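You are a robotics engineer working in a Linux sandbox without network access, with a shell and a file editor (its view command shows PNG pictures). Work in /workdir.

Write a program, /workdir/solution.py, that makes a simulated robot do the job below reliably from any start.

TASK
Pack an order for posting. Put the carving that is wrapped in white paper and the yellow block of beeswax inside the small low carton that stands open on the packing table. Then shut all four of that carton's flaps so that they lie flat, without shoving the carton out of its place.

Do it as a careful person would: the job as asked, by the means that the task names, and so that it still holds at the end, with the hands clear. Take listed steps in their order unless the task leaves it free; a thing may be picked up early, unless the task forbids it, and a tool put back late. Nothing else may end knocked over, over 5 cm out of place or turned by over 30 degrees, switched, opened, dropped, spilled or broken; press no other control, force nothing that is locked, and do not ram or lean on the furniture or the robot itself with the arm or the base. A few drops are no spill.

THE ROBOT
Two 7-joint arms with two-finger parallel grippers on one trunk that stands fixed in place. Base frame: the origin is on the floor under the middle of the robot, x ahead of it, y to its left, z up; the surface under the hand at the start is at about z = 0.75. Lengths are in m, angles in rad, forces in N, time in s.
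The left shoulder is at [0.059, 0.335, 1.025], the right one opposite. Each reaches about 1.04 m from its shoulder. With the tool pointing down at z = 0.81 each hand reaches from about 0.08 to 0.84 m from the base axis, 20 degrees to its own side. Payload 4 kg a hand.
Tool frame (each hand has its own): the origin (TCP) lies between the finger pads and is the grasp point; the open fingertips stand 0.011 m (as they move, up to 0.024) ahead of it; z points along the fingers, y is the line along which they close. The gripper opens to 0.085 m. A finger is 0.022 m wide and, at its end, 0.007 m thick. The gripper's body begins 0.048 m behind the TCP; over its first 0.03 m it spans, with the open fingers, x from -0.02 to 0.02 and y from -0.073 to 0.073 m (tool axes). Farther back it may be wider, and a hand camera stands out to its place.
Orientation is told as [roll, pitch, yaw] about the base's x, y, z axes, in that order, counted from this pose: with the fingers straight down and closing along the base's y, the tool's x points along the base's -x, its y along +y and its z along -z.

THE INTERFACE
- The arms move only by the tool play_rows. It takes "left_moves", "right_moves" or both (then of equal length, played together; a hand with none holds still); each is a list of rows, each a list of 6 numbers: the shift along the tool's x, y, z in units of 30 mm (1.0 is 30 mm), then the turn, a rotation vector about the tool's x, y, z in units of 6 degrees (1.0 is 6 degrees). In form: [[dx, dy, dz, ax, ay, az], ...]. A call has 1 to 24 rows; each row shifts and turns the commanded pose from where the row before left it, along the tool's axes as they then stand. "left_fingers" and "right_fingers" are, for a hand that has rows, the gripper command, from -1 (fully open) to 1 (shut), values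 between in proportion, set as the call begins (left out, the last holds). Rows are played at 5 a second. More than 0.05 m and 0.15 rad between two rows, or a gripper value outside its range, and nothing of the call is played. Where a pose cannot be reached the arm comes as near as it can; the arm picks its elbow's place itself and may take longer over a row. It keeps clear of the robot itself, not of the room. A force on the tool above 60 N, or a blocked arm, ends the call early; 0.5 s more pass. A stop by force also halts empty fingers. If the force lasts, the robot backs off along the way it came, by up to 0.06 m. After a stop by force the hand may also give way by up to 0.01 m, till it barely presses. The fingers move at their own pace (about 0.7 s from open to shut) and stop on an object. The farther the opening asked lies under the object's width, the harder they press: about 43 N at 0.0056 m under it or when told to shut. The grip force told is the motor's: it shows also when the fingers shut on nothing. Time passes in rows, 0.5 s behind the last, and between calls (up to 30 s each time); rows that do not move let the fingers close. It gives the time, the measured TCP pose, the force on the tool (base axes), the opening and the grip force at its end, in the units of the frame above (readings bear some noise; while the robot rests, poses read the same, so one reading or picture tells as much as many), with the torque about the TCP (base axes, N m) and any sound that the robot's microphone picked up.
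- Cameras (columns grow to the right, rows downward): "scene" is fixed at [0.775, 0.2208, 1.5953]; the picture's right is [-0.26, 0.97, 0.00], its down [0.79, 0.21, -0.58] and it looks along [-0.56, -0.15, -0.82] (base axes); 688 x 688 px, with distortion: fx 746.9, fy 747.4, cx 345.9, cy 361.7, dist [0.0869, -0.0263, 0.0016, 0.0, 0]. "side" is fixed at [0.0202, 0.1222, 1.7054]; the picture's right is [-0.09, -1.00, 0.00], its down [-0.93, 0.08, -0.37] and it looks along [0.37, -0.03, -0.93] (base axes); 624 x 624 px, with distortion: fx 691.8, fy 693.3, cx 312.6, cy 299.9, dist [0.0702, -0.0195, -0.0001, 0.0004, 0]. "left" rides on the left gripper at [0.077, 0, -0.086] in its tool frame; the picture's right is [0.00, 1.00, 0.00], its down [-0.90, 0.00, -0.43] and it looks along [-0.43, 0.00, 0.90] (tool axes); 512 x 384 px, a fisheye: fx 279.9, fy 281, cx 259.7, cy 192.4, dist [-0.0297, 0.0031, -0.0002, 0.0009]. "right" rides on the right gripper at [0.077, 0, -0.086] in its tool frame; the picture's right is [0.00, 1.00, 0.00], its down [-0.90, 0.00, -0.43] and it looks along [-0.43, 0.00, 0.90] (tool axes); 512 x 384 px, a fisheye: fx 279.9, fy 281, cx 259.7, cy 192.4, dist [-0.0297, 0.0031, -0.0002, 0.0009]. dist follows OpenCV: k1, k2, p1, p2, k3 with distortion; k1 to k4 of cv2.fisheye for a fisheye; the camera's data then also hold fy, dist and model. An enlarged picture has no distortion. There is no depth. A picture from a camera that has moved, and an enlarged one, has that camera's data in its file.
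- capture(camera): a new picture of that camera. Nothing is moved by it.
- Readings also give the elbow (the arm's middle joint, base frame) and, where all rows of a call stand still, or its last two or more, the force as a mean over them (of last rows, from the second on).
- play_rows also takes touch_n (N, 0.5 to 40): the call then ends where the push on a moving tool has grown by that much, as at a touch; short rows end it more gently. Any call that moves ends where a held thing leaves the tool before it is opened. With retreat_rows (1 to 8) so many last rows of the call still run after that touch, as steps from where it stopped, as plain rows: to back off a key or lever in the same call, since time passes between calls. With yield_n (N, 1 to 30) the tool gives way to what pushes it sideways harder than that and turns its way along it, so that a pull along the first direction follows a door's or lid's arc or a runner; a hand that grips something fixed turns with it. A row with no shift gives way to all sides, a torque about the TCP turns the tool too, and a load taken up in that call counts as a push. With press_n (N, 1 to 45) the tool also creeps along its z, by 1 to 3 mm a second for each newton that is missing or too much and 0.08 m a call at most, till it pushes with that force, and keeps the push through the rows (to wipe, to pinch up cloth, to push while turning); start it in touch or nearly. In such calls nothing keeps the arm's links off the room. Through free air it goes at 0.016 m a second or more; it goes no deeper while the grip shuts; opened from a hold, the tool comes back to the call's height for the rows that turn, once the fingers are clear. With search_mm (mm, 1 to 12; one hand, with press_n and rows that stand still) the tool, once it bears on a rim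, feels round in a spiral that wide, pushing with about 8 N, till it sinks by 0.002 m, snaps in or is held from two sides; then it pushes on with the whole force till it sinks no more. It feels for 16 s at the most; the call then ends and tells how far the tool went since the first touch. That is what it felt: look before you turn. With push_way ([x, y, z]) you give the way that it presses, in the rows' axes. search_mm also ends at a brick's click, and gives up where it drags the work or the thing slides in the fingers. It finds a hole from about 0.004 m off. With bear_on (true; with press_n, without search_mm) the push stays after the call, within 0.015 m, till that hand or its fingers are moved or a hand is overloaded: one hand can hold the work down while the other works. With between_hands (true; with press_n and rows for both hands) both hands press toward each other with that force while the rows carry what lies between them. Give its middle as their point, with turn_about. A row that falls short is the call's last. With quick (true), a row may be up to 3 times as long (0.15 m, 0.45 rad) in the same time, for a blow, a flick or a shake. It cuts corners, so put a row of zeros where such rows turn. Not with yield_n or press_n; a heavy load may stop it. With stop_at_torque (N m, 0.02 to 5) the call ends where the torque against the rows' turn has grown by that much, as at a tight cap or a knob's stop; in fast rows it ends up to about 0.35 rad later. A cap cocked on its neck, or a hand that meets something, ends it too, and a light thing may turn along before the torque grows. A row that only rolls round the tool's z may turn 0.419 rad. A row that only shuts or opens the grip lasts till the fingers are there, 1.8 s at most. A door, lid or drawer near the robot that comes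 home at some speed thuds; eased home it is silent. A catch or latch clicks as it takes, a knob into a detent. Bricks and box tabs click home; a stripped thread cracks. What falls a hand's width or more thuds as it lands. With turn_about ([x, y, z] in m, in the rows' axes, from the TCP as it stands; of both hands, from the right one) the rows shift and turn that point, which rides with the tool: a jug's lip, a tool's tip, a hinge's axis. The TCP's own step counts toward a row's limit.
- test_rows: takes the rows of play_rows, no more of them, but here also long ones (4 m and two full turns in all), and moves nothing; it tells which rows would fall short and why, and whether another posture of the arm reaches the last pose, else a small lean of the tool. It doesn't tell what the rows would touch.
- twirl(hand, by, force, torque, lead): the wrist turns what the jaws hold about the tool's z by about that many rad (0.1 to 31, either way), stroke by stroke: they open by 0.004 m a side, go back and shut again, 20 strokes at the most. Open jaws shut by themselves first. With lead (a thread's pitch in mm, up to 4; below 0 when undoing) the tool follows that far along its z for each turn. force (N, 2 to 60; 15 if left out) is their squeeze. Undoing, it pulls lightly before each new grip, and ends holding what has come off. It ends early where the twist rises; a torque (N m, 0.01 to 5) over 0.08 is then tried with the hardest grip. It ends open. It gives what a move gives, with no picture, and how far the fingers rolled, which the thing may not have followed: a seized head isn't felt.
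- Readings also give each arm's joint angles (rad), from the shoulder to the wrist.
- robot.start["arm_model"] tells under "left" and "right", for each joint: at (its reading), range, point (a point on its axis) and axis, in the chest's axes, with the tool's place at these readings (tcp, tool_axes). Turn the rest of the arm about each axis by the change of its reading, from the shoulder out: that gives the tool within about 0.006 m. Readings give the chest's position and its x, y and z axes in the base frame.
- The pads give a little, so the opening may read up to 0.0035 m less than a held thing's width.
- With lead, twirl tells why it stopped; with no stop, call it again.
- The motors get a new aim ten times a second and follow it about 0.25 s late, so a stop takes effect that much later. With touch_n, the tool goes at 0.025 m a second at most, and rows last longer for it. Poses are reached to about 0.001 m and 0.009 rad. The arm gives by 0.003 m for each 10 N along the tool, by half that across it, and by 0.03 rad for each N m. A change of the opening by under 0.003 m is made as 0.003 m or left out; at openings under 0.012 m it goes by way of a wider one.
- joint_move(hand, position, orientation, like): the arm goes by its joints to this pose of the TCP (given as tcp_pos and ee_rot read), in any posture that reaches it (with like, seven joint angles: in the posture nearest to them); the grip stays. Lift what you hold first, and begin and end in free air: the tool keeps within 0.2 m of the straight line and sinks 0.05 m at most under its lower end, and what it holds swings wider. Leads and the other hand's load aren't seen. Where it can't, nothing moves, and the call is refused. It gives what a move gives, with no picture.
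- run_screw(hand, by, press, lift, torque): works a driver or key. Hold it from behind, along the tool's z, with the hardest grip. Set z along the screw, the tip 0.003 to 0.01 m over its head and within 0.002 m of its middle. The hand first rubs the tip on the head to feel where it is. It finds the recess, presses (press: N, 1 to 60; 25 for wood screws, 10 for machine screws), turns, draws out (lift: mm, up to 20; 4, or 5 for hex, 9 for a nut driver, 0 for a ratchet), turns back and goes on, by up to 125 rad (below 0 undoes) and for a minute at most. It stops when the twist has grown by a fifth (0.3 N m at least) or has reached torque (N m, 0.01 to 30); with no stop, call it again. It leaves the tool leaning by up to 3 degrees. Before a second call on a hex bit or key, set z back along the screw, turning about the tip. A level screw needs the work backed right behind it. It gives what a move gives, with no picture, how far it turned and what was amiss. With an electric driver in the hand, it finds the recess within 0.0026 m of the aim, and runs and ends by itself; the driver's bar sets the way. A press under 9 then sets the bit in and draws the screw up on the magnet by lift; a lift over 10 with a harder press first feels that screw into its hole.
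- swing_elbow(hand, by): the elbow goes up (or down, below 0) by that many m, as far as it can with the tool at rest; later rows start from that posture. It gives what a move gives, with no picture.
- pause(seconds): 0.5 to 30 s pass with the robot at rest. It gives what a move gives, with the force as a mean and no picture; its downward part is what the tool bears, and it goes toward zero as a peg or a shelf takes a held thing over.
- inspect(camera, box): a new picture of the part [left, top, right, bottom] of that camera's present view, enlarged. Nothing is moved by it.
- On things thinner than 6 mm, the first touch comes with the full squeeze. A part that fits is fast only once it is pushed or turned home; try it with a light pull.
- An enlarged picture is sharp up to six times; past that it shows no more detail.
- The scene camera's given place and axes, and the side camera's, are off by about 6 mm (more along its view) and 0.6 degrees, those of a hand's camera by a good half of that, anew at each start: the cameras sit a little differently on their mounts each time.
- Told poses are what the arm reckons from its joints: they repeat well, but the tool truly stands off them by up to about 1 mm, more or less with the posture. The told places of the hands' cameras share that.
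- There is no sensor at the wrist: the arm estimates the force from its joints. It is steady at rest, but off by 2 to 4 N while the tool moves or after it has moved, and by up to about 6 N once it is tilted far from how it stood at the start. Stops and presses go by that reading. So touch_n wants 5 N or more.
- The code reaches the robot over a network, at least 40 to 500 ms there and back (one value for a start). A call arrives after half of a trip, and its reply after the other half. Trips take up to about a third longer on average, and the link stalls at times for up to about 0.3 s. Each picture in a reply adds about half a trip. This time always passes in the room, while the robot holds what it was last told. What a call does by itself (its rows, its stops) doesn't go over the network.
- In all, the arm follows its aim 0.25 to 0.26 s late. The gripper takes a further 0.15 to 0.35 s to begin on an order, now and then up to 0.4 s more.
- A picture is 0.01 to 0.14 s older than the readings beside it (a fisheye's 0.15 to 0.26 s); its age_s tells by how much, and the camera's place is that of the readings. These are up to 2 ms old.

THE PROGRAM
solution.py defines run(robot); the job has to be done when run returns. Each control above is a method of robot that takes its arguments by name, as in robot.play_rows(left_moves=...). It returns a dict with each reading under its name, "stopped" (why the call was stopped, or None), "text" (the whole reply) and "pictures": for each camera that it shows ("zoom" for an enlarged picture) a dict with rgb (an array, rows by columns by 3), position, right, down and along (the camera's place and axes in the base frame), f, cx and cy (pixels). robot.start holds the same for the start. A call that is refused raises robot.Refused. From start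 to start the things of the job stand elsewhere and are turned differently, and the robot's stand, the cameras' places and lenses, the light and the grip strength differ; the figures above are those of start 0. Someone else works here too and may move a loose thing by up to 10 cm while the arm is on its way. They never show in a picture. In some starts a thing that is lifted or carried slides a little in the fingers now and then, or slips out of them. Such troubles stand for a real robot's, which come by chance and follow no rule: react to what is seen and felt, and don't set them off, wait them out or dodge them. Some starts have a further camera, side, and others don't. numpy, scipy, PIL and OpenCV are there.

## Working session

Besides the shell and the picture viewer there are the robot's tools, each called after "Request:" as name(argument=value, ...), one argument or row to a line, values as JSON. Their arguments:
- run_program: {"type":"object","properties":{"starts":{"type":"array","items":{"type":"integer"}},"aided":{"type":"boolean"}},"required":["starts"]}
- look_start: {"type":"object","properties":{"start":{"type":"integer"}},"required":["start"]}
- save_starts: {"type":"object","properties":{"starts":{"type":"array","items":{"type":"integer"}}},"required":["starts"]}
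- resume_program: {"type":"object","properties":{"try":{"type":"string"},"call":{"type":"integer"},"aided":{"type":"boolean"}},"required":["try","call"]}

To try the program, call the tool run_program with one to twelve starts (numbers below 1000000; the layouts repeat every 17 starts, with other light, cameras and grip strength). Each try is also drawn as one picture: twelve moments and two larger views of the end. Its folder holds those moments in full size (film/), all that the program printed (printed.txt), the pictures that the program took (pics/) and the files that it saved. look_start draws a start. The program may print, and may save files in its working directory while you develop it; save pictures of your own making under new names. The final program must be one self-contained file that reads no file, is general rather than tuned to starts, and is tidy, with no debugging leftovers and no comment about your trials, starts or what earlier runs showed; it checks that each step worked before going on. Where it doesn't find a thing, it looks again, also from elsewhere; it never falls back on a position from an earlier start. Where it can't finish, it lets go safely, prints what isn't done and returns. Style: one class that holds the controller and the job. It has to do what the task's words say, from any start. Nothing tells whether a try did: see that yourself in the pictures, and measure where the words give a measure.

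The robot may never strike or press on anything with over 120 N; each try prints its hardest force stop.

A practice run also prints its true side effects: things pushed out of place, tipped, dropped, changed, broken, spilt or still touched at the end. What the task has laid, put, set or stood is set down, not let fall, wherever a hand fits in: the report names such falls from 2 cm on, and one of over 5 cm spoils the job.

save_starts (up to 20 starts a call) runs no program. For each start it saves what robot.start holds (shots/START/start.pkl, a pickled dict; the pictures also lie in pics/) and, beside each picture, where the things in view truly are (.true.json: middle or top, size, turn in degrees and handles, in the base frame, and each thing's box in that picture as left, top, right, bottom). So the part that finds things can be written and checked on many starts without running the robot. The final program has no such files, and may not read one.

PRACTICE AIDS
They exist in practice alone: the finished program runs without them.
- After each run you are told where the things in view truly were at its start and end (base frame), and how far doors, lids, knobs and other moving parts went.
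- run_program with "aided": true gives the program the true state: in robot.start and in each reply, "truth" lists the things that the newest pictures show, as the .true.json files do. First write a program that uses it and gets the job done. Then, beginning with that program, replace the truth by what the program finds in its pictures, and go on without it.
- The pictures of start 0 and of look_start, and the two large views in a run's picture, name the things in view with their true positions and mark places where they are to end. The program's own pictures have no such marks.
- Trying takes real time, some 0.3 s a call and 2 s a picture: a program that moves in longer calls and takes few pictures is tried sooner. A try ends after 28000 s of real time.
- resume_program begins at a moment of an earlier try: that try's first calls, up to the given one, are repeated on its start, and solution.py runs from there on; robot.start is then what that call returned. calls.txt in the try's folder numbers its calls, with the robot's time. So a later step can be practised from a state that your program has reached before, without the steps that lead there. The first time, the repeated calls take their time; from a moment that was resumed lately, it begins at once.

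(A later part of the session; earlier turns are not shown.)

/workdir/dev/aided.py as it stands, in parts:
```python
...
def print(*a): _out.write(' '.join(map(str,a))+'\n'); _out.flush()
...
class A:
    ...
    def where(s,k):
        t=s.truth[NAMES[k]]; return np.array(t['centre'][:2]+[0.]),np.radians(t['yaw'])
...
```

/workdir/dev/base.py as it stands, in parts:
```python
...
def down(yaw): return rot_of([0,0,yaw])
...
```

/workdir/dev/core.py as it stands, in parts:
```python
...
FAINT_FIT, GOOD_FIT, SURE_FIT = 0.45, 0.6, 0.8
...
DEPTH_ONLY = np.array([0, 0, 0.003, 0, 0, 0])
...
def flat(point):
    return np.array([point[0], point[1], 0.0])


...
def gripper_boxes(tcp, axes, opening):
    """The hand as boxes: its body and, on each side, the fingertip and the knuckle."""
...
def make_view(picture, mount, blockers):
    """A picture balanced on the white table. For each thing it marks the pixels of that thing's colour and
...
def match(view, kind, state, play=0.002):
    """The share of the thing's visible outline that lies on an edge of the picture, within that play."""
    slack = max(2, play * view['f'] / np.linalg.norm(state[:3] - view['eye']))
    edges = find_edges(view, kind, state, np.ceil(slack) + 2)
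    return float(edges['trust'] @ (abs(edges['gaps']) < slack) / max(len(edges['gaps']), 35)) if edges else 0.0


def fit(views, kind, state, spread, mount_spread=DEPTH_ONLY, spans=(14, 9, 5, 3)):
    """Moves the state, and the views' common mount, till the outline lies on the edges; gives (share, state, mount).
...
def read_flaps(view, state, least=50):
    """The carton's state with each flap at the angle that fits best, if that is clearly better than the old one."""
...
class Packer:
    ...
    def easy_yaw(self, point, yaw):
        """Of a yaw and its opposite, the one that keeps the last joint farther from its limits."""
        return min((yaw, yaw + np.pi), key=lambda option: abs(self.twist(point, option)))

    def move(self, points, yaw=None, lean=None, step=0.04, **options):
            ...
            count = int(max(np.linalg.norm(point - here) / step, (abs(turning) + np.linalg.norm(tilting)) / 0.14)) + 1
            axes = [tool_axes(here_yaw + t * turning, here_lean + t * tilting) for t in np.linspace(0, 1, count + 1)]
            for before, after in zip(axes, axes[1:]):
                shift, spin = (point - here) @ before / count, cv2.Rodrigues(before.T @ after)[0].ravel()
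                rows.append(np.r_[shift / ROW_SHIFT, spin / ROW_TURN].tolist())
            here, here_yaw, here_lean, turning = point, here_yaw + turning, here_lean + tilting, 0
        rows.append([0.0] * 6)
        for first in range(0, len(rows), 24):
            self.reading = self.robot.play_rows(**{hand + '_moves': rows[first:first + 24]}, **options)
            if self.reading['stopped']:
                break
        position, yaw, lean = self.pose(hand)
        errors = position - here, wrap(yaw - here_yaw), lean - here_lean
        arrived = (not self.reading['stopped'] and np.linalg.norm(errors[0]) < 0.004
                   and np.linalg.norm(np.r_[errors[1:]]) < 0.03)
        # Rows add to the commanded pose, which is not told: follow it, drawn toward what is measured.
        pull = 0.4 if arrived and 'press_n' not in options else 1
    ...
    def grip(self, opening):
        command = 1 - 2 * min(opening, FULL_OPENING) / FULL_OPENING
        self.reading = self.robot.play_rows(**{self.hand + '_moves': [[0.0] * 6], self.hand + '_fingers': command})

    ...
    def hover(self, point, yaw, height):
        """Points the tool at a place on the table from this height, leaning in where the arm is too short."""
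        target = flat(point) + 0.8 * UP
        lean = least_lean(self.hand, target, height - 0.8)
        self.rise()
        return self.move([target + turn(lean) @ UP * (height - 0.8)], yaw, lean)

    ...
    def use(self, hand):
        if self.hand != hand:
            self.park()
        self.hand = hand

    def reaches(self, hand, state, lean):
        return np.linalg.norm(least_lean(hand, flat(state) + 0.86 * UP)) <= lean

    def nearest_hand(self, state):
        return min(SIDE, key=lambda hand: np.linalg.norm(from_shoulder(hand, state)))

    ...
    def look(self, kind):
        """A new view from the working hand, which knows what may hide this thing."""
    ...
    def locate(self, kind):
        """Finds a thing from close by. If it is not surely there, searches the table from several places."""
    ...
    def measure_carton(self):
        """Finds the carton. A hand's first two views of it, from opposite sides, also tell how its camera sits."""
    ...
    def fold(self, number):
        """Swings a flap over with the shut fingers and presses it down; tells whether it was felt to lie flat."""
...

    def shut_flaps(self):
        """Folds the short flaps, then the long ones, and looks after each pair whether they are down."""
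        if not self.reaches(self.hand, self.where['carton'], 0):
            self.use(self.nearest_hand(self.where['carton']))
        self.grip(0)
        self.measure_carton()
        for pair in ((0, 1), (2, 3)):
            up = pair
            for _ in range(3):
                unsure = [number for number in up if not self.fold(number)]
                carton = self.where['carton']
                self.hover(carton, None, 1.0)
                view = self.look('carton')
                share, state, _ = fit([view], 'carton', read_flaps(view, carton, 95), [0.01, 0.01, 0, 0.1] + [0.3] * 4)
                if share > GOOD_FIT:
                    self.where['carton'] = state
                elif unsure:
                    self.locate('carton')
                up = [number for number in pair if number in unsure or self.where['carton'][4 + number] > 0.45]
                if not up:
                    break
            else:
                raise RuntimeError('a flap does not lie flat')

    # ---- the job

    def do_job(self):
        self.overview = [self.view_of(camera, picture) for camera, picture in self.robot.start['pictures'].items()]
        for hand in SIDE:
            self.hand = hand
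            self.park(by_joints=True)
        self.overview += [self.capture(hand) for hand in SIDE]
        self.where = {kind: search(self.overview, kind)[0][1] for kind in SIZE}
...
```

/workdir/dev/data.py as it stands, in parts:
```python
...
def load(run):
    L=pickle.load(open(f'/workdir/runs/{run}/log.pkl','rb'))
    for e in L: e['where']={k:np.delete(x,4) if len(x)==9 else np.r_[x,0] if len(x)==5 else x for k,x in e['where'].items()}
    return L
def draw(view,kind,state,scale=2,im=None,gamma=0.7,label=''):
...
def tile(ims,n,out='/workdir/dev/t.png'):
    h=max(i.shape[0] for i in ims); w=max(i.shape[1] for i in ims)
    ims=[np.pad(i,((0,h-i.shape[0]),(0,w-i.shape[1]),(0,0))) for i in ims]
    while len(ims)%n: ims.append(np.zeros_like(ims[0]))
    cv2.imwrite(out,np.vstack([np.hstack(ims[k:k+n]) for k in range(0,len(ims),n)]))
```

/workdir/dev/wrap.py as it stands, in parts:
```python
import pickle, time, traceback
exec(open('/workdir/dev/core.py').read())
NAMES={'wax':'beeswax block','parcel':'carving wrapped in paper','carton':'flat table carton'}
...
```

Request:
run_program(
  starts=[100,101,102,103,104,105,106,107,108],
)

```text
start 100: the program ran to its end; ended at 214 s after 85 calls; force stops 0; side effects: none; picture: runs/021_start100/film.png
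truly, at the start (base frame, m): carving wrapped in paper middle [0.389, -0.315, 0.766], turned -161.0 degrees; flat table carton top [0.331, -0.122, 0.753], turned 95.0 degrees; beeswax block middle [0.359, 0.081, 0.762], turned 11.0 degrees; flat table carton first short flap middle [0.34, -0.225, 0.841], turned to 110.0 degrees (shut 0.0, open 110.0); flat table carton second short flap middle [0.322, -0.019, 0.841], turned to 110.0 degrees (shut 0.0, open 110.0); flat table carton front long flap middle [0.389, -0.117, 0.846], turned to 110.0 degrees (shut 0.0, open 110.0); flat table carton back long flap middle [0.273, -0.127, 0.846], turned to 110.0 degrees (shut 0.0, open 110.0); flat table carton middle [0.331, -0.122, 0.783], turned 95.0 degrees; tall table carton first short flap middle [0.67, 0.237, 0.894], turned to -0.0 degrees (shut 0.0, open 110.0); tall table carton back long flap middle [0.663, 0.292, 0.899], turned to -0.0 degrees (shut 0.0, open 110.0); dark red pen middle [0.677, 0.063, 0.757], turned 78.0 degrees; tall table carton front long flap middle [0.719, 0.261, 0.899], turned to -0.0 degrees (shut 0.0, open 110.0)
truly, at the end (base frame, m): carving wrapped in paper middle [0.334, -0.149, 0.77], turned -85.0 degrees; flat table carton top [0.331, -0.122, 0.753], turned 95.0 degrees; beeswax block middle [0.325, -0.056, 0.766], turned 5.0 degrees; flat table carton first short flap middle [0.337, -0.192, 0.818], turned to -0.0 degrees (shut 0.0, open 110.0); flat table carton second short flap middle [0.325, -0.051, 0.818], turned to -0.0 degrees (shut 0.0, open 110.0); flat table carton front long flap middle [0.357, -0.12, 0.823], turned to -0.0 degrees (shut 0.0, open 110.0); flat table carton back long flap middle [0.306, -0.124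, 0.823], turned to -0.0 degrees (shut 0.0, open 110.0); tall table carton back long flap middle [0.663, 0.292, 0.899], turned to -0.0 degrees (shut 0.0, open 110.0); tall table carton first short flap middle [0.67, 0.237, 0.894], turned to -0.0 degrees (shut 0.0, open 110.0)
truly, parts that move: flat table carton first short flap turns from 0 (shut) to 110 (open) degrees: 110 at the start, -0 to 110 on the way, -0 at the end; flat table carton second short flap turns from 0 (shut) to 110 (open) degrees: 110 at the start, -0 to 110 on the way, -0 at the end; flat table carton front long flap turns from 0 (shut) to 110 (open) degrees: 110 at the start, -0 to 149.9 on the way, -0 at the end; flat table carton back long flap turns from 0 (shut) to 110 (open) degrees: 110 at the start, -0 to 151.7 on the way, -0 at the end; tall table carton first short flap turns from 0 (shut) to 110 (open) degrees: -0 at the start, -0 to -0 on the way, -0 at the end; tall table carton back long flap turns from 0 (shut) to 110 (open) degrees: -0 at the start, -0 to -0 on the way, -0 at the end; tall table carton front long flap turns from 0 (shut) to 110 (open) degrees: -0 at the start, -0 to -0 on the way, -0 at the end; tall table carton second short flap turns from 0 (shut) to 110 (open) degrees: -0 at the start, -0 to -0 on the way, -0 at the end
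The beeswax and the carving are in the carton, and its four flaps are shut.

start 101: the program ran to its end; ended at 196 s after 84 calls; force stops 0; side effects: none; picture: runs/021_start101/film.png
truly, at the start (base frame, m): carving wrapped in paper middle [0.365, -0.29, 0.766], turned 128.0 degrees; flat table carton top [0.4, 0.033, 0.753], turned 22.0 degrees; beeswax block middle [0.36, 0.253, 0.762], turned 173.0 degrees; flat table carton first short flap middle [0.304, -0.005, 0.841], turned to 110.0 degrees (shut 0.0, open 110.0); flat table carton second short flap middle [0.496, 0.071, 0.841], turned to 110.0 degrees (shut 0.0, open 110.0); flat table carton front long flap middle [0.421, -0.021, 0.846], turned to 110.0 degrees (shut 0.0, open 110.0); flat table carton back long flap middle [0.379, 0.087, 0.846], turned to 110.0 degrees (shut 0.0, open 110.0); tall table carton back long flap middle [0.613, 0.292, 0.899], turned to -0.0 degrees (shut 0.0, open 110.0); tall table carton first short flap middle [0.62, 0.237, 0.894], turned to -0.0 degrees (shut 0.0, open 110.0); tall table carton second short flap middle [0.662, 0.316, 0.894], turned to -0.0 degrees (shut 0.0, open 110.0); tall table carton front long flap middle [0.669, 0.261, 0.899], turned to -0.0 degrees (shut 0.0, open 110.0); tall table carton middle [0.641, 0.276, 0.821], turned 62.0 degrees; dark red pen middle [0.627, 0.063, 0.757], turned 78.0 degrees; flat table carton middle [0.4, 0.033, 0.783], turned 22.0 degrees
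truly, at the end (base frame, m): carving wrapped in paper middle [0.426, 0.041, 0.77], turned -159.0 degrees; flat table carton top [0.401, 0.033, 0.753], turned 21.0 degrees; beeswax block middle [0.34, 0.01, 0.766], turned 112.0 degrees; flat table carton first short flap middle [0.334, 0.007, 0.818], turned to -0.0 degrees (shut 0.0, open 110.0); flat table carton second short flap middle [0.467, 0.059, 0.818], turned to -0.0 degrees (shut 0.0, open 110.0); flat table carton front long flap middle [0.41, 0.009, 0.823], turned to -0.0 degrees (shut 0.0, open 110.0); flat table carton back long flap middle [0.391, 0.057, 0.823], turned to -0.0 degrees (shut 0.0, open 110.0); tall table carton back long flap middle [0.613, 0.292, 0.899], turned to -0.0 degrees (shut 0.0, open 110.0); tall table carton second short flap middle [0.662, 0.316, 0.894], turned to -0.0 degrees (shut 0.0, open 110.0); tall table carton first short flap middle [0.62, 0.237, 0.894], turned to -0.0 degrees (shut 0.0, open 110.0); tall table carton front long flap middle [0.669, 0.261, 0.899], turned to -0.0 degrees (shut 0.0, open 110.0); pale pink wrapping sheet middle [0.682, -0.48, 0.755], its own corners [[0.803, -0.549, 0.751], [0.793, -0.392, 0.763], [0.563, -0.411, 0.758], [0.573, -0.565, 0.756]], 100% lying open; pale pink wrapping sheet middle [0.704, -0.51, 0.764], its own corners [[0.769, -0.635, 0.764], [0.795, -0.406, 0.776], [0.638, -0.388, 0.781], [0.613, -0.615, 0.75]], 100% lying open
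truly, parts that move: flat table carton first short flap turns from 0 (shut) to 110 (open) degrees: 110 at the start, -0 to 110 on the way, -0 at the end; flat table carton second short flap turns from 0 (shut) to 110 (open) degrees: 110 at the start, -0 to 110 on the way, -0 at the end; flat table carton front long flap turns from 0 (shut) to 110 (open) degrees: 110 at the start, -0 to 155.3 on the way, -0 at the end; flat table carton back long flap turns from 0 (shut) to 110 (open) degrees: 110 at the start, -0 to 149.5 on the way, -0 at the end; tall table carton back long flap turns from 0 (shut) to 110 (open) degrees: -0 at the start, -0 to -0 on the way, -0 at the end; tall table carton first short flap turns from 0 (shut) to 110 (open) degrees: -0 at the start, -0 to -0 on the way, -0 at the end; tall table carton second short flap turns from 0 (shut) to 110 (open) degrees: -0 at the start, -0 to -0 on the way, -0 at the end; tall table carton front long flap turns from 0 (shut) to 110 (open) degrees: -0 at the start, -0 to -0 on the way, -0 at the end
The beeswax and the carving are in the carton, and its four flaps are shut.

start 102: the program ran to its end; ended at 224 s after 101 calls; force stops 0; side effects: none; picture: runs/021_start102/film.png
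truly, at the start (base frame, m): carving wrapped in paper middle [0.299, -0.065, 0.766], turned 88.0 degrees; flat table carton top [0.425, 0.07, 0.753], turned -3.0 degrees; beeswax block middle [0.438, 0.402, 0.762], turned 38.0 degrees; flat table carton first short flap middle [0.322, 0.075, 0.841], turned to 110.0 degrees (shut 0.0, open 110.0); flat table carton second short flap middle [0.528, 0.065, 0.841], turned to 110.0 degrees (shut 0.0, open 110.0); flat table carton front long flap middle [0.422, 0.012, 0.846], turned to 110.0 degrees (shut 0.0, open 110.0); flat table carton back long flap middle [0.428, 0.128, 0.846], turned to 110.0 degrees (shut 0.0, open 110.0); tall table carton back long flap middle [0.613, 0.341, 0.899], turned to -0.0 degrees (shut 0.0, open 110.0); tall table carton first short flap middle [0.62, 0.287, 0.894], turned to -0.0 degrees (shut 0.0, open 110.0); tall table carton second short flap middle [0.662, 0.365, 0.894], turned to -0.0 degrees (shut 0.0, open 110.0); tall table carton front long flap middle [0.669, 0.311, 0.899], turned to -0.0 degrees (shut 0.0, open 110.0); tall table carton middle [0.641, 0.326, 0.821], turned 61.0 degrees; flat table carton middle [0.425, 0.07, 0.783], turned -3.0 degrees
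truly, at the end (base frame, m): carving wrapped in paper middle [0.452, 0.069, 0.77], turned 178.0 degrees; flat table carton top [0.425, 0.07, 0.753], turned -3.0 degrees; beeswax block middle [0.361, 0.075, 0.766], turned -93.0 degrees; flat table carton first short flap middle [0.354, 0.074, 0.818], turned to -0.0 degrees (shut 0.0, open 110.0); flat table carton second short flap middle [0.496, 0.067, 0.818], turned to -0.0 degrees (shut 0.0, open 110.0); flat table carton front long flap middle [0.422, -0.001, 0.835], turned to 150.4 degrees (shut 0.0, open 110.0); flat table carton back long flap middle [0.429, 0.141, 0.836], turned to 149.0 degrees (shut 0.0, open 110.0); tall table carton back long flap middle [0.613, 0.341, 0.899], turned to -0.0 degrees (shut 0.0, open 110.0); tall table carton first short flap middle [0.62, 0.287, 0.894], turned to -0.0 degrees (shut 0.0, open 110.0); tall table carton front long flap middle [0.669, 0.311, 0.899], turned to -0.0 degrees (shut 0.0, open 110.0); tall table carton middle [0.641, 0.326, 0.821], turned 61.0 degrees
truly, parts that move: flat table carton first short flap turns from 0 (shut) to 110 (open) degrees: 110 at the start, -0 to 110 on the way, -0 at the end; flat table carton second short flap turns from 0 (shut) to 110 (open) degrees: 110 at the start, -0 to 110 on the way, -0 at the end; flat table carton front long flap turns from 0 (shut) to 110 (open) degrees: 110 at the start, 110 to 150.4 on the way, 150.4 at the end; flat table carton back long flap turns from 0 (shut) to 110 (open) degrees: 110 at the start, 110 to 149 on the way, 149 at the end; tall table carton back long flap turns from 0 (shut) to 110 (open) degrees: -0 at the start, -0 to -0 on the way, -0 at the end; tall table carton first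 short flap turns from 0 (shut) to 110 (open) degrees: -0 at the start, -0 to -0 on the way, -0 at the end; tall table carton second short flap turns from 0 (shut) to 110 (open) degrees: -0 at the start, -0 to -0 on the way, -0 at the end; tall table carton front long flap turns from 0 (shut) to 110 (open) degrees: -0 at the start, -0 to -0 on the way, -0 at the end
Stopped: a flap does not lie flat. Not done: shut the flaps.

start 103: the program ran to its end; ended at 204 s after 84 calls; force stops 0; side effects: none; picture: runs/021_start103/film.png
truly, at the start (base frame, m): carving wrapped in paper middle [0.57, -0.169, 0.766], turned 82.0 degrees; flat table carton top [0.427, 0.085, 0.753], turned -13.0 degrees; beeswax block middle [0.434, 0.475, 0.762], turned -44.0 degrees; flat table carton first short flap middle [0.326, 0.108, 0.841], turned to 110.0 degrees (shut 0.0, open 110.0); flat table carton second short flap middle [0.528, 0.062, 0.841], turned to 110.0 degrees (shut 0.0, open 110.0); flat table carton front long flap middle [0.414, 0.028, 0.846], turned to 110.0 degrees (shut 0.0, open 110.0); flat table carton back long flap middle [0.44, 0.142, 0.846], turned to 110.0 degrees (shut 0.0, open 110.0); tall table carton back long flap middle [0.663, 0.391, 0.899], turned to -0.0 degrees (shut 0.0, open 110.0); tall table carton first short flap middle [0.67, 0.337, 0.894], turned to -0.0 degrees (shut 0.0, open 110.0); tall table carton front long flap middle [0.719, 0.361, 0.899], turned to -0.0 degrees (shut 0.0, open 110.0); tall table carton second short flap middle [0.712, 0.415, 0.894], turned to -0.0 degrees (shut 0.0, open 110.0); flat table carton middle [0.427, 0.085, 0.783], turned -13.0 degrees; tall table carton middle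 [0.691, 0.376, 0.821], turned 61.0 degrees; dark red pen middle [0.677, 0.163, 0.757], turned 78.0 degrees
truly, at the end (base frame, m): carving wrapped in paper middle [0.453, 0.082, 0.77], turned -12.0 degrees; flat table carton top [0.428, 0.086, 0.753], turned -12.0 degrees; beeswax block middle [0.363, 0.102, 0.766], turned -102.0 degrees; flat table carton first short flap middle [0.358, 0.101, 0.818], turned to -0.0 degrees (shut 0.0, open 110.0); flat table carton second short flap middle [0.497, 0.071, 0.818], turned to -0.0 degrees (shut 0.0, open 110.0); flat table carton front long flap middle [0.422, 0.061, 0.823], turned to -0.0 degrees (shut 0.0, open 110.0); flat table carton back long flap middle [0.433, 0.112, 0.823], turned to -0.0 degrees (shut 0.0, open 110.0); tall table carton back long flap middle [0.663, 0.391, 0.899], turned to -0.0 degrees (shut 0.0, open 110.0); tall table carton second short flap middle [0.712, 0.415, 0.894], turned to -0.0 degrees (shut 0.0, open 110.0); tall table carton first short flap middle [0.67, 0.337, 0.894], turned to -0.0 degrees (shut 0.0, open 110.0); tall table carton front long flap middle [0.719, 0.361, 0.899], turned to -0.0 degrees (shut 0.0, open 110.0); tall table carton middle [0.691, 0.376, 0.821], turned 61.0 degrees
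truly, parts that move: flat table carton first short flap turns from 0 (shut) to 110 (open) degrees: 110 at the start, -0 to 110 on the way, -0 at the end; flat table carton second short flap turns from 0 (shut) to 110 (open) degrees: 110 at the start, -0 to 110.1 on the way, -0 at the end; flat table carton front long flap turns from 0 (shut) to 110 (open) degrees: 110 at the start, -0 to 155.5 on the way, -0 at the end; flat table carton back long flap turns from 0 (shut) to 110 (open) degrees: 110 at the start, -0 to 154.7 on the way, -0 at the end; tall table carton back long flap turns from 0 (shut) to 110 (open) degrees: -0 at the start, -0 to -0 on the way, -0 at the end; tall table carton first short flap turns from 0 (shut) to 110 (open) degrees: -0 at the start, -0 to -0 on the way, -0 at the end; tall table carton front long flap turns from 0 (shut) to 110 (open) degrees: -0 at the start, -0 to -0 on the way, -0 at the end; tall table carton second short flap turns from 0 (shut) to 110 (open) degrees: -0 at the start, -0 to -0 on the way, -0 at the end
The beeswax and the carving are in the carton, and its four flaps are shut.

start 104: the program ran to its end; ended at 218 s after 102 calls; force stops 0; side effects: none; picture: runs/021_start104/film.png
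truly, at the start (base frame, m): carving wrapped in paper middle [0.521, -0.233, 0.766], turned -91.0 degrees; flat table carton top [0.37, -0.005, 0.753], turned -22.0 degrees; beeswax block middle [0.442, 0.383, 0.762], turned 148.0 degrees; flat table carton first short flap middle [0.274, 0.033, 0.841], turned to 110.0 degrees (shut 0.0, open 110.0); flat table carton second short flap middle [0.466, -0.043, 0.841], turned to 110.0 degrees (shut 0.0, open 110.0); flat table carton front long flap middle [0.349, -0.059, 0.846], turned to 110.0 degrees (shut 0.0, open 110.0); flat table carton back long flap middle [0.391, 0.049, 0.846], turned to 110.0 degrees (shut 0.0, open 110.0); tall table carton first short flap middle [0.62, 0.337, 0.894], turned to -0.0 degrees (shut 0.0, open 110.0); tall table carton back long flap middle [0.613, 0.392, 0.899], turned to -0.0 degrees (shut 0.0, open 110.0); pale pink wrapping sheet middle [0.682, -0.38, 0.755], its own corners [[0.803, -0.449, 0.751], [0.793, -0.292, 0.763], [0.563, -0.311, 0.758], [0.573, -0.465, 0.756]], 100% lying open; flat table carton middle [0.37, -0.005, 0.783], turned -22.0 degrees; tall table carton front long flap middle [0.669, 0.361, 0.899], turned to -0.0 degrees (shut 0.0, open 110.0); pale pink wrapping sheet middle [0.704, -0.41, 0.764], its own corners [[0.769, -0.535, 0.764], [0.795, -0.306, 0.776], [0.638, -0.288, 0.781], [0.613, -0.515, 0.75]], 100% lying open; tall table carton second short flap middle [0.662, 0.416, 0.894], turned to -0.0 degrees (shut 0.0, open 110.0); dark red pen middle [0.627, 0.163, 0.757], turned 78.0 degrees; pale pink wrapping sheet middle [0.766, -0.412, 0.753], its own corners [[0.838, -0.531, 0.75], [0.846, -0.301, 0.767], [0.693, -0.293, 0.75], [0.684,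 -0.524, 0.75]], 100% lying open
truly, at the end (base frame, m): carving wrapped in paper middle [0.395, -0.014, 0.77], turned 158.0 degrees; flat table carton top [0.37, -0.005, 0.753], turned -21.0 degrees; beeswax block middle [0.31, 0.021, 0.766], turned 69.0 degrees; flat table carton first short flap middle [0.304, 0.022, 0.818], turned to -0.0 degrees (shut 0.0, open 110.0); flat table carton second short flap middle [0.436, -0.031, 0.818], turned to -0.0 degrees (shut 0.0, open 110.0); flat table carton front long flap middle [0.361, -0.029, 0.823], turned to -0.0 degrees (shut 0.0, open 110.0); flat table carton back long flap middle [0.38, 0.02, 0.823], turned to -0.0 degrees (shut 0.0, open 110.0); tall table carton back long flap middle [0.613, 0.392, 0.899], turned to -0.0 degrees (shut 0.0, open 110.0); tall table carton second short flap middle [0.662, 0.416, 0.894], turned to -0.0 degrees (shut 0.0, open 110.0); tall table carton first short flap middle [0.62, 0.337, 0.894], turned to -0.0 degrees (shut 0.0, open 110.0); tall table carton front long flap middle [0.669, 0.361, 0.899], turned to -0.0 degrees (shut 0.0, open 110.0); tall table carton middle [0.641, 0.376, 0.821], turned 62.0 degrees
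truly, parts that move: flat table carton first short flap turns from 0 (shut) to 110 (open) degrees: 110 at the start, -0 to 110 on the way, -0 at the end; flat table carton second short flap turns from 0 (shut) to 110 (open) degrees: 110 at the start, -0 to 110 on the way, -0 at the end; flat table carton front long flap turns from 0 (shut) to 110 (open) degrees: 110 at the start, -0 to 159.5 on the way, -0 at the end; flat table carton back long flap turns from 0 (shut) to 110 (open) degrees: 110 at the start, -0 to 156.6 on the way, -0 at the end; tall table carton first short flap turns from 0 (shut) to 110 (open) degrees: -0 at the start, -0 to -0 on the way, -0 at the end; tall table carton back long flap turns from 0 (shut) to 110 (open) degrees: -0 at the start, -0 to -0 on the way, -0 at the end; tall table carton front long flap turns from 0 (shut) to 110 (open) degrees: -0 at the start, -0 to -0 on the way, -0 at the end; tall table carton second short flap turns from 0 (shut) to 110 (open) degrees: -0 at the start, -0 to -0 on the way, -0 at the end
The beeswax and the carving are in the carton, and its four flaps are shut.

start 105: the program ran to its end; ended at 185 s after 85 calls; force stops 0; side effects: none; picture: runs/021_start105/film.png
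truly, at the start (base frame, m): carving wrapped in paper middle [0.366, -0.318, 0.766], turned 16.0 degrees; flat table carton top [0.407, -0.064, 0.753], turned -146.0 degrees; beeswax block middle [0.309, 0.285, 0.762], turned 106.0 degrees; flat table carton first short flap middle [0.492, -0.006, 0.841], turned to 110.0 degrees (shut 0.0, open 110.0); flat table carton second short flap middle [0.322, -0.122, 0.841], turned to 110.0 degrees (shut 0.0, open 110.0); flat table carton front long flap middle [0.374, -0.016, 0.846], turned to 110.0 degrees (shut 0.0, open 110.0); flat table carton back long flap middle [0.44, -0.112, 0.846], turned to 110.0 degrees (shut 0.0, open 110.0); tall table carton first short flap middle [0.67, 0.287, 0.894], turned to -0.0 degrees (shut 0.0, open 110.0); tall table carton back long flap middle [0.663, 0.341, 0.899], turned to -0.0 degrees (shut 0.0, open 110.0); tall table carton front long flap middle [0.719, 0.311, 0.899], turned to -0.0 degrees (shut 0.0, open 110.0); tall table carton second short flap middle [0.712, 0.365, 0.894], turned to -0.0 degrees (shut 0.0, open 110.0); dark red pen middle [0.677, 0.113, 0.757], turned 78.0 degrees; tall table carton middle [0.691, 0.326, 0.821], turned 61.0 degrees; flat table carton middle [0.407, -0.064, 0.783], turned -146.0 degrees
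truly, at the end (base frame, m): carving wrapped in paper middle [0.428, -0.051, 0.77], turned 34.0 degrees; flat table carton top [0.407, -0.064, 0.753], turned -146.0 degrees; beeswax block middle [0.354, -0.099, 0.766], turned 124.0 degrees; flat table carton first short flap middle [0.466, -0.024, 0.818], turned to -0.0 degrees (shut 0.0, open 110.0); flat table carton second short flap middle [0.348, -0.104, 0.818], turned to -0.0 degrees (shut 0.0, open 110.0); flat table carton front long flap middle [0.392, -0.042, 0.823], turned to -0.0 degrees (shut 0.0, open 110.0); flat table carton back long flap middle [0.422, -0.085, 0.823], turned to -0.0 degrees (shut 0.0, open 110.0); tall table carton back long flap middle [0.663, 0.341, 0.899], turned to -0.0 degrees (shut 0.0, open 110.0); tall table carton first short flap middle [0.67, 0.287, 0.894], turned to -0.0 degrees (shut 0.0, open 110.0); tall table carton front long flap middle [0.719, 0.311, 0.899], turned to -0.0 degrees (shut 0.0, open 110.0)
truly, parts that move: flat table carton first short flap turns from 0 (shut) to 110 (open) degrees: 110 at the start, -0 to 110 on the way, -0 at the end; flat table carton second short flap turns from 0 (shut) to 110 (open) degrees: 110 at the start, -0 to 110 on the way, -0 at the end; flat table carton front long flap turns from 0 (shut) to 110 (open) degrees: 110 at the start, -0 to 145.4 on the way, -0 at the end; flat table carton back long flap turns from 0 (shut) to 110 (open) degrees: 110 at the start, -0 to 153.2 on the way, -0 at the end; tall table carton first short flap turns from 0 (shut) to 110 (open) degrees: -0 at the start, -0 to -0 on the way, -0 at the end; tall table carton back long flap turns from 0 (shut) to 110 (open) degrees: -0 at the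 start, -0 to -0 on the way, -0 at the end; tall table carton front long flap turns from 0 (shut) to 110 (open) degrees: -0 at the start, -0 to -0 on the way, -0 at the end; tall table carton second short flap turns from 0 (shut) to 110 (open) degrees: -0 at the start, -0 to -0 on the way, -0 at the end
The beeswax and the carving are in the carton, and its four flaps are shut.

start 106: the program ran to its end; ended at 232 s after 93 calls; force stops 0; side effects: none; picture: runs/021_start106/film.png
truly, at the start (base frame, m): carving wrapped in paper middle [0.447, -0.455, 0.766], turned -9.0 degrees; flat table carton top [0.418, 0.026, 0.753], turned 8.0 degrees; beeswax block middle [0.498, 0.187, 0.762], turned 156.0 degrees; flat table carton first short flap middle [0.316, 0.013, 0.841], turned to 110.0 degrees (shut 0.0, open 110.0); flat table carton second short flap middle [0.52, 0.039, 0.841], turned to 110.0 degrees (shut 0.0, open 110.0); flat table carton front long flap middle [0.426, -0.032, 0.846], turned to 110.0 degrees (shut 0.0, open 110.0); flat table carton back long flap middle [0.41, 0.084, 0.846], turned to 110.0 degrees (shut 0.0, open 110.0); tall table carton first short flap middle [0.67, 0.237, 0.894], turned to -0.0 degrees (shut 0.0, open 110.0); tall table carton back long flap middle [0.663, 0.291, 0.899], turned to -0.0 degrees (shut 0.0, open 110.0); tall table carton front long flap middle [0.719, 0.261, 0.899], turned to -0.0 degrees (shut 0.0, open 110.0); flat table carton middle [0.418, 0.026, 0.783], turned 8.0 degrees; tall table carton second short flap middle [0.712, 0.315, 0.894], turned to -0.0 degrees (shut 0.0, open 110.0); tall table carton middle [0.691, 0.276, 0.821], turned 61.0 degrees
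truly, at the end (base frame, m): carving wrapped in paper middle [0.442, 0.03, 0.77], turned 8.0 degrees; flat table carton top [0.418, 0.026, 0.753], turned 7.0 degrees; beeswax block middle [0.353, 0.017, 0.766], turned 98.0 degrees; flat table carton first short flap middle [0.348, 0.017, 0.818], turned to -0.0 degrees (shut 0.0, open 110.0); flat table carton second short flap middle [0.489, 0.035, 0.818], turned to -0.0 degrees (shut 0.0, open 110.0); flat table carton front long flap middle [0.422, 0.0, 0.823], turned to -0.0 degrees (shut 0.0, open 110.0); flat table carton back long flap middle [0.415, 0.052, 0.823], turned to -0.0 degrees (shut 0.0, open 110.0); tall table carton back long flap middle [0.663, 0.291, 0.899], turned to -0.0 degrees (shut 0.0, open 110.0); tall table carton second short flap middle [0.712, 0.315, 0.894], turned to -0.0 degrees (shut 0.0, open 110.0); tall table carton first short flap middle [0.67, 0.237, 0.894], turned to -0.0 degrees (shut 0.0, open 110.0)
truly, parts that move: flat table carton first short flap turns from 0 (shut) to 110 (open) degrees: 110 at the start, -0 to 110.1 on the way, -0 at the end; flat table carton second short flap turns from 0 (shut) to 110 (open) degrees: 110 at the start, -0 to 110 on the way, -0 at the end; flat table carton front long flap turns from 0 (shut) to 110 (open) degrees: 110 at the start, -0 to 147.8 on the way, -0 at the end; flat table carton back long flap turns from 0 (shut) to 110 (open) degrees: 110 at the start, -0 to 153.9 on the way, -0 at the end; tall table carton first short flap turns from 0 (shut) to 110 (open) degrees: -0 at the start, -0 to -0 on the way, -0 at the end; tall table carton back long flap turns from 0 (shut) to 110 (open) degrees: -0 at the start, -0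 to -0 on the way, -0 at the end; tall table carton front long flap turns from 0 (shut) to 110 (open) degrees: -0 at the start, -0 to -0 on the way, -0 at the end; tall table carton second short flap turns from 0 (shut) to 110 (open) degrees: -0 at the start, -0 to -0 on the way, -0 at the end
The beeswax and the carving are in the carton, and its four flaps are shut.

start 107: the program ran to its end; ended at 215 s after 84 calls; force stops 0; side effects: none; picture: runs/021_start107/film.png
truly, at the start (base frame, m): carving wrapped in paper middle [0.45, -0.268, 0.766], turned -17.0 degrees; flat table carton top [0.403, 0.198, 0.753], turned -74.0 degrees; beeswax block middle [0.416, 0.416, 0.762], turned -38.0 degrees; flat table carton first short flap middle [0.374, 0.297, 0.841], turned to 110.0 degrees (shut 0.0, open 110.0); flat table carton second short flap middle [0.432, 0.099, 0.841], turned to 110.0 degrees (shut 0.0, open 110.0); flat table carton front long flap middle [0.347, 0.182, 0.846], turned to 110.0 degrees (shut 0.0, open 110.0); flat table carton back long flap middle [0.459, 0.214, 0.846], turned to 110.0 degrees (shut 0.0, open 110.0); tall table carton back long flap middle [0.663, 0.341, 0.899], turned to -0.0 degrees (shut 0.0, open 110.0); flat table carton middle [0.403, 0.198, 0.783], turned -74.0 degrees; tall table carton first short flap middle [0.67, 0.287, 0.894], turned to -0.0 degrees (shut 0.0, open 110.0); tall table carton second short flap middle [0.712, 0.365, 0.894], turned to -0.0 degrees (shut 0.0, open 110.0); tall table carton front long flap middle [0.719, 0.311, 0.899], turned to -0.0 degrees (shut 0.0, open 110.0); tall table carton middle [0.691, 0.326, 0.821], turned 61.0 degrees; dark red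 pen middle [0.677, 0.113, 0.757], turned 78.0 degrees
truly, at the end (base frame, m): carving wrapped in paper middle [0.41, 0.172, 0.77], turned 106.0 degrees; flat table carton top [0.404, 0.198, 0.753], turned -74.0 degrees; beeswax block middle [0.384, 0.26, 0.766], turned 16.0 degrees; flat table carton first short flap middle [0.384, 0.267, 0.818], turned to -0.0 degrees (shut 0.0, open 110.0); flat table carton second short flap middle [0.424, 0.13, 0.818], turned to -0.0 degrees (shut 0.0, open 110.0); flat table carton front long flap middle [0.379, 0.191, 0.823], turned to -0.0 degrees (shut 0.0, open 110.0); flat table carton back long flap middle [0.428, 0.206, 0.823], turned to -0.0 degrees (shut 0.0, open 110.0); tall table carton back long flap middle [0.663, 0.341, 0.899], turned to -0.0 degrees (shut 0.0, open 110.0); tall table carton second short flap middle [0.712, 0.365, 0.894], turned to -0.0 degrees (shut 0.0, open 110.0); tall table carton first short flap middle [0.67, 0.287, 0.894], turned to -0.0 degrees (shut 0.0, open 110.0); tall table carton front long flap middle [0.719, 0.311, 0.899], turned to -0.0 degrees (shut 0.0, open 110.0)
truly, parts that move: flat table carton first short flap turns from 0 (shut) to 110 (open) degrees: 110 at the start, -0 to 110 on the way, -0 at the end; flat table carton second short flap turns from 0 (shut) to 110 (open) degrees: 110 at the start, -0 to 110.1 on the way, -0 at the end; flat table carton front long flap turns from 0 (shut) to 110 (open) degrees: 110 at the start, -0 to 154.6 on the way, -0 at the end; flat table carton back long flap turns from 0 (shut) to 110 (open) degrees: 110 at the start, -0 to 148.8 on the way, -0 at the end; tall table carton back long flap turns from 0 (shut) to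 110 (open) degrees: -0 at the start, -0 to -0 on the way, -0 at the end; tall table carton first short flap turns from 0 (shut) to 110 (open) degrees: -0 at the start, -0 to -0 on the way, -0 at the end; tall table carton second short flap turns from 0 (shut) to 110 (open) degrees: -0 at the start, -0 to -0 on the way, -0 at the end; tall table carton front long flap turns from 0 (shut) to 110 (open) degrees: -0 at the start, -0 to -0 on the way, -0 at the end
The beeswax and the carving are in the carton, and its four flaps are shut.

start 108: the program ran to its end; ended at 187 s after 84 calls; force stops 0; side effects: none; picture: runs/021_start108/film.png
truly, at the start (base frame, m): carving wrapped in paper middle [0.452, -0.187, 0.766], turned -96.0 degrees; flat table carton top [0.433, 0.053, 0.753], turned -73.0 degrees; beeswax block middle [0.523, 0.226, 0.762], turned -85.0 degrees; flat table carton first short flap middle [0.403, 0.152, 0.841], turned to 110.0 degrees (shut 0.0, open 110.0); flat table carton second short flap middle [0.463, -0.045, 0.841], turned to 110.0 degrees (shut 0.0, open 110.0); flat table carton front long flap middle [0.377, 0.036, 0.846], turned to 110.0 degrees (shut 0.0, open 110.0); flat table carton back long flap middle [0.489, 0.07, 0.846], turned to 110.0 degrees (shut 0.0, open 110.0); tall table carton first short flap middle [0.67, 0.287, 0.894], turned to -0.0 degrees (shut 0.0, open 110.0); tall table carton back long flap middle [0.663, 0.342, 0.899], turned to -0.0 degrees (shut 0.0, open 110.0); flat table carton middle [0.433, 0.053, 0.783], turned -73.0 degrees; tall table carton front long flap middle [0.719, 0.311, 0.899], turned to -0.0 degrees (shut 0.0, open 110.0); tall table carton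 second short flap middle [0.712, 0.366, 0.894], turned to -0.0 degrees (shut 0.0, open 110.0); tall table carton middle [0.691, 0.326, 0.821], turned 62.0 degrees
truly, at the end (base frame, m): carving wrapped in paper middle [0.441, 0.03, 0.77], turned -73.0 degrees; flat table carton top [0.434, 0.053, 0.753], turned -73.0 degrees; beeswax block middle [0.413, 0.117, 0.766], turned 17.0 degrees; flat table carton first short flap middle [0.412, 0.121, 0.818], turned to -0.0 degrees (shut 0.0, open 110.0); flat table carton second short flap middle [0.455, -0.014, 0.818], turned to -0.0 degrees (shut 0.0, open 110.0); flat table carton front long flap middle [0.409, 0.046, 0.823], turned to -0.0 degrees (shut 0.0, open 110.0); flat table carton back long flap middle [0.458, 0.061, 0.823], turned to -0.0 degrees (shut 0.0, open 110.0); tall table carton back long flap middle [0.663, 0.342, 0.899], turned to -0.0 degrees (shut 0.0, open 110.0); tall table carton second short flap middle [0.712, 0.366, 0.894], turned to -0.0 degrees (shut 0.0, open 110.0); tall table carton first short flap middle [0.67, 0.287, 0.894], turned to -0.0 degrees (shut 0.0, open 110.0); tall table carton front long flap middle [0.719, 0.311, 0.899], turned to -0.0 degrees (shut 0.0, open 110.0)
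truly, parts that move: flat table carton first short flap turns from 0 (shut) to 110 (open) degrees: 110 at the start, -0 to 110 on the way, -0 at the end; flat table carton second short flap turns from 0 (shut) to 110 (open) degrees: 110 at the start, -0 to 110 on the way, -0 at the end; flat table carton front long flap turns from 0 (shut) to 110 (open) degrees: 110 at the start, -0 to 153.1 on the way, -0 at the end; flat table carton back long flap turns from 0 (shut) to 110 (open) degrees: 110 at the start, -0 to 154.4 on the way, -0 at the end; tall table carton first short flap turns from 0 (shut) to 110 (open) degrees: -0 at the start, -0 to -0 on the way, -0 at the end; tall table carton back long flap turns from 0 (shut) to 110 (open) degrees: -0 at the start, -0 to -0 on the way, -0 at the end; tall table carton front long flap turns from 0 (shut) to 110 (open) degrees: -0 at the start, -0 to -0 on the way, -0 at the end; tall table carton second short flap turns from 0 (shut) to 110 (open) degrees: -0 at the start, -0 to -0 on the way, -0 at the end
The beeswax and the carving are in the carton, and its four flaps are shut.
```

```bash
cd /workdir; sed -n 60,102p runs/021_start102/calls.txt | tr '\n' ';' | sed 's/play_rows/r/g'; echo; ls runs/021_start102/pics | tail -14; cat runs/021_start102/pics/$(ls runs/021_start102/pics | grep json | tail -1) | head -c 1200
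```

```text
60 129.4 s capture;61 132.4 s r;62 134.3 s r;63 136.1 s r;64 139.3 s r;65 139.4 s capture;66 140.4 s r;67 145.7 s r;68 147.4 s r;69 149.0 s r;70 150.0 s r;71 150.1 s capture;72 151.7 s r;73 152.9 s r;74 153.0 s capture;75 156.1 s r;76 159.7 s r;77 164.2 s r;78 165.8 s r;79 167.2 s r;80 169.2 s r;81 172.8 s r;82 177.4 s r;83 179.0 s r;84 180.4 s r;85 181.8 s r;86 181.8 s capture;87 184.5 s r;88 189.6 s r;89 195.8 s r;90 197.5 s r;91 198.9 s r;92 200.3 s r;93 200.3 s capture;94 203.2 s r;95 208.3 s r;96 214.5 s r;97 216.2 s r;98 217.6 s r;99 219.0 s r;100 219.1 s capture;101 224.1 s r;
079_right.json
079_right.png
085_right.json
085_right.png
093_right.json
093_right.png
096_right.json
096_right.png
111_right.json
111_right.png
120_right.json
120_right.png
128_right.json
128_right.png
{"position": [0.5001, 0.0661, 1.0855], "right": [-0.0503, -0.9988, 0.0018], "down": [-0.9012, 0.0461, 0.4311], "along": [-0.4305, 0.0201, -0.9023], "f": 279.9, "cx": 259.7, "cy": 192.4, "fy": 281.0, "dist": [-0.0297, 0.0031, -0.0002, 0.0009], "model": "fisheye", "age_s": 0.214}
```

```bash
cd /workdir; cat > /tmp/f.py <<'E'
exec(open('/workdir/dev/data.py').read())
def pic(p):
    j=json.load(open(p+'.json')); j['rgb']=cv2.imread(p+'.png')[:,:,::-1].copy(); return j
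def viewof(p,opening=0.0,mount=np.zeros(6)):
    j=pic(p); A=np.array([j['right'],j['down'],j['along']]).T; B=np.array([[0,1,0],[-0.9,0,-0.43],[-0.43,0,0.9]]).T; B/=np.linalg.norm(B,axis=0)
    R=A@B.T; tcp=np.array(j['position'])-R@[0.077,0,-0.086]
    v=make_view(j,mount,gripper_boxes(tcp,R,opening)); v['raw']=j['rgb']; return v
if __name__=='__main__':
    c=np.r_[0.425,0.070,0.75,np.radians(-3),np.radians([110,110,150,150])]
    v=viewof('/workdir/runs/021_start102/pics/096_right'); sh,c0,m=fit([v],'carton',c,np.r_[.01,.01,0,.1,[.1]*4],DEPTH_ONLY); print(sh,c0[:4]*1000,np.degrees(c0[4:]),m*1000)
    ims=[draw(v,'carton',c0,1)]
    for n in('111','120'):
        v=viewof(f'/workdir/runs/021_start102/pics/{n}_right'); c=c0.copy(); c[4:6]=0
        r=read_flaps(v,c,95); sh,st,_=fit([v],'carton',r,[0.01,0.01,0,0.1]+[0.3]*4); print(np.degrees(r[4:]),sh,np.degrees(st[4:]))
        for k in (4,5):
            print([ (a,round(match(v,'carton',np.r_[c[:k],np.radians(a),c[k+1:]],0.008)+match(v,'carton',np.r_[c[:k],np.radians(a),c[k+1:]],0.004)/2,2)) for a in (0,95,110,130,150,160,170,180)])
        ims.append(draw(v,'carton',c,1))
    ims=[cv2.resize(i[:330,130:400],None,fx=2,fy=2,interpolation=cv2.INTER_CUBIC) for i in ims]
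    tile(ims,3)
E
python3 /tmp/f.py
```

```text
0.8189773559570312 [429.72  68.93 750.   -47.44] [105.83 111.06 150.68 149.76] [ 0.    0.   -6.38  0.    0.    0.  ]
[175.     0.   150.68 149.76] 0.7653113603591919 [177.21  -0.26 151.01 149.88]
[(0, 1.07), (95, 1.01), (110, 1.01), (130, 1.09), (150, 1.14), (160, 1.15), (170, 1.16), (180, 1.16)]
[(0, 1.07), (95, 0.95), (110, 0.97), (130, 0.99), (150, 0.98), (160, 0.98), (170, 0.98), (180, 0.98)]
[175.     0.   150.68 149.76] 0.7667651176452637 [176.78  -0.38 151.09 149.61]
[(0, 1.07), (95, 1.01), (110, 1.0), (130, 1.09), (150, 1.14), (160, 1.16), (170, 1.16), (180, 1.16)]
[(0, 1.07), (95, 0.95), (110, 0.97), (130, 0.99), (150, 0.99), (160, 0.99), (170, 0.99), (180, 0.97)]
```

View /workdir/dev/t.png

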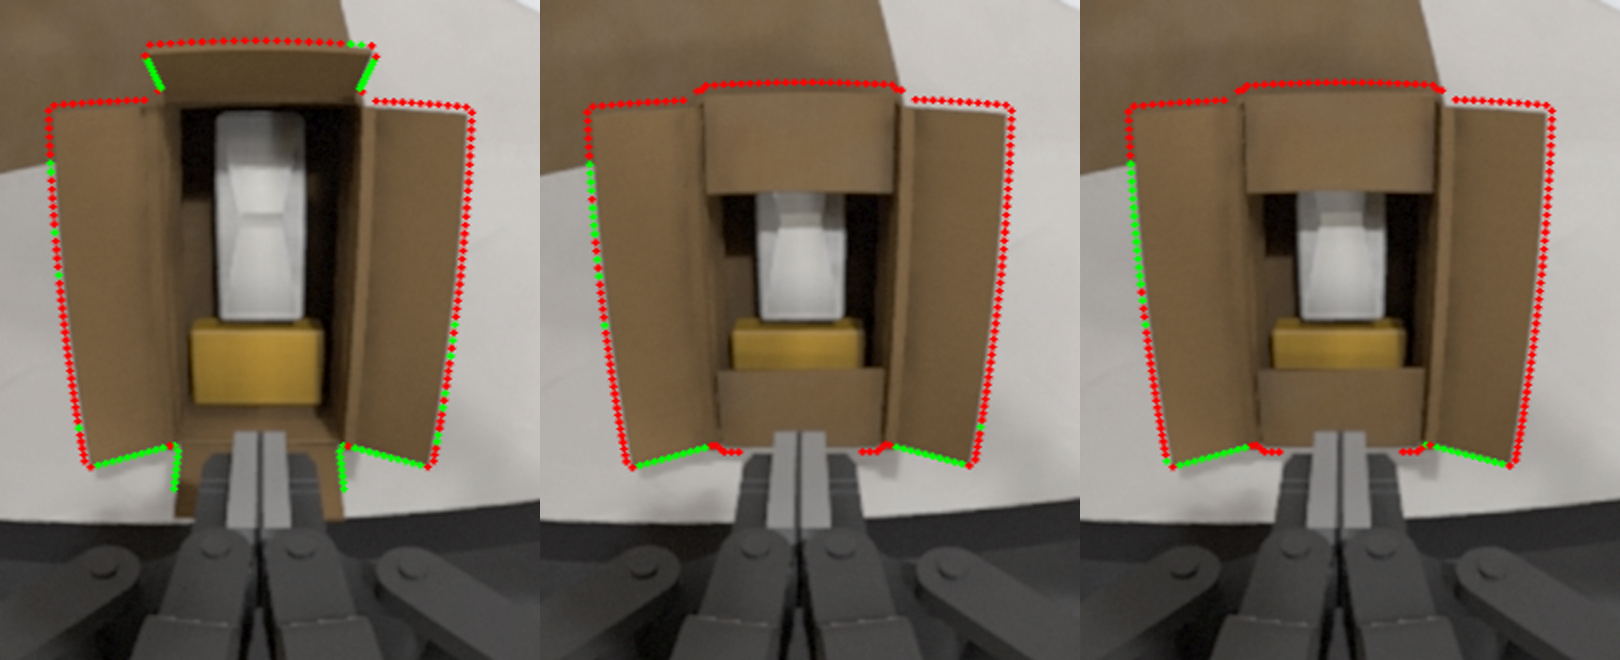

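```bash
cd /workdir; python3 - <<'E'
p='/workdir/dev/core.py'; s=open(p).read()
a=s.index("    def shut_flaps(self):"); b=s.index("    # ---- the job")
s=s[:a]+'''    def flaps_seen_up(self, angle):
        """Looks down at the carton with the hand turned by this angle; gives the flaps that seem not to lie flat."""
        carton = self.where['carton']
        self.hover(carton, self.easy_yaw(carton, carton[3] + angle), 1.0)
        view = self.look('carton')
        share, state, _ = fit([view], 'carton', read_flaps(view, carton, 95), [0.01, 0.01, 0, 0.1] + [0.3] * 4)
        if share > GOOD_FIT:
            self.where['carton'] = state
        else:
            self.locate('carton')
        return np.flatnonzero(self.where['carton'][4:] > 0.45)

    def shut_pair(self, pair):
        """Folds two flaps till both are felt to lie flat; tells whether they also look so."""
        up = pair
        for angle in (0, np.pi / 2, np.pi / 4):
            not_felt = [number for number in up if not self.fold(number)]
            seen_up = self.flaps_seen_up(angle)
            up = [number for number in pair if number in not_felt or number in seen_up]
            if not up:
                break
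        if not_felt:
            raise RuntimeError('a flap cannot be pressed flat')
        return not up

    def shut_flaps(self):
        """Folds the short flaps, then the long ones, which hold the short ones down."""
        if not self.reaches(self.hand, self.where['carton'], 0):
            self.use(self.nearest_hand(self.where['carton']))
        self.grip(0)
        self.measure_carton()
        self.shut_pair((0, 1))
        if not self.shut_pair((2, 3)):
            raise RuntimeError('a flap does not stay flat')

'''+s[b:]
open(p,'w').write(s)
E
sed -n '/def fold/,/return -0.002/p' dev/core.py
```

```text
    def fold(self, number):
        """Swings a flap over with the shut fingers and presses it down; tells whether it was felt to lie flat."""
        carton = self.where['carton']
        start = np.clip(np.degrees(carton[4 + number]) + 20, 130 if number < 2 else 160, 180)
        rising, falling = np.radians(np.arange(start, 89, -10)), np.radians(np.arange(80, 9, -10))
        arc = [(0.002 - 0.049 * np.cos(a), 0.049 * np.sin(a) - 0.014) for a in rising]
        arc += [(0.002 * np.sin(a) - 0.036 * np.cos(a), 0.036 * np.sin(a) + 0.002 * np.cos(a)) for a in falling]
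        out, up = arc[0][0] + 0.008, arc[0][1] - 0.004
        self.rise()
        self.move([self.by_flap(number, out, 0.09)], self.easy_yaw(carton, carton[3]))
        self.move([self.by_flap(number, out, up)], touch_n=10)
        if self.pose(self.hand)[0][2] > self.by_flap(number, out, up + 0.008)[2]:
            return False
        self.move([self.by_flap(number, *point) for point in arc], step=0.012, touch_n=15)
        self.move([self.by_flap(number, -0.036, -0.004)], step=0.004, touch_n=8)
        height = self.pose(self.hand)[0][2] - self.by_flap(number, -0.036, 0)[2]
        carton[4 + number] = 0
        return -0.002 < height < 0.006
```

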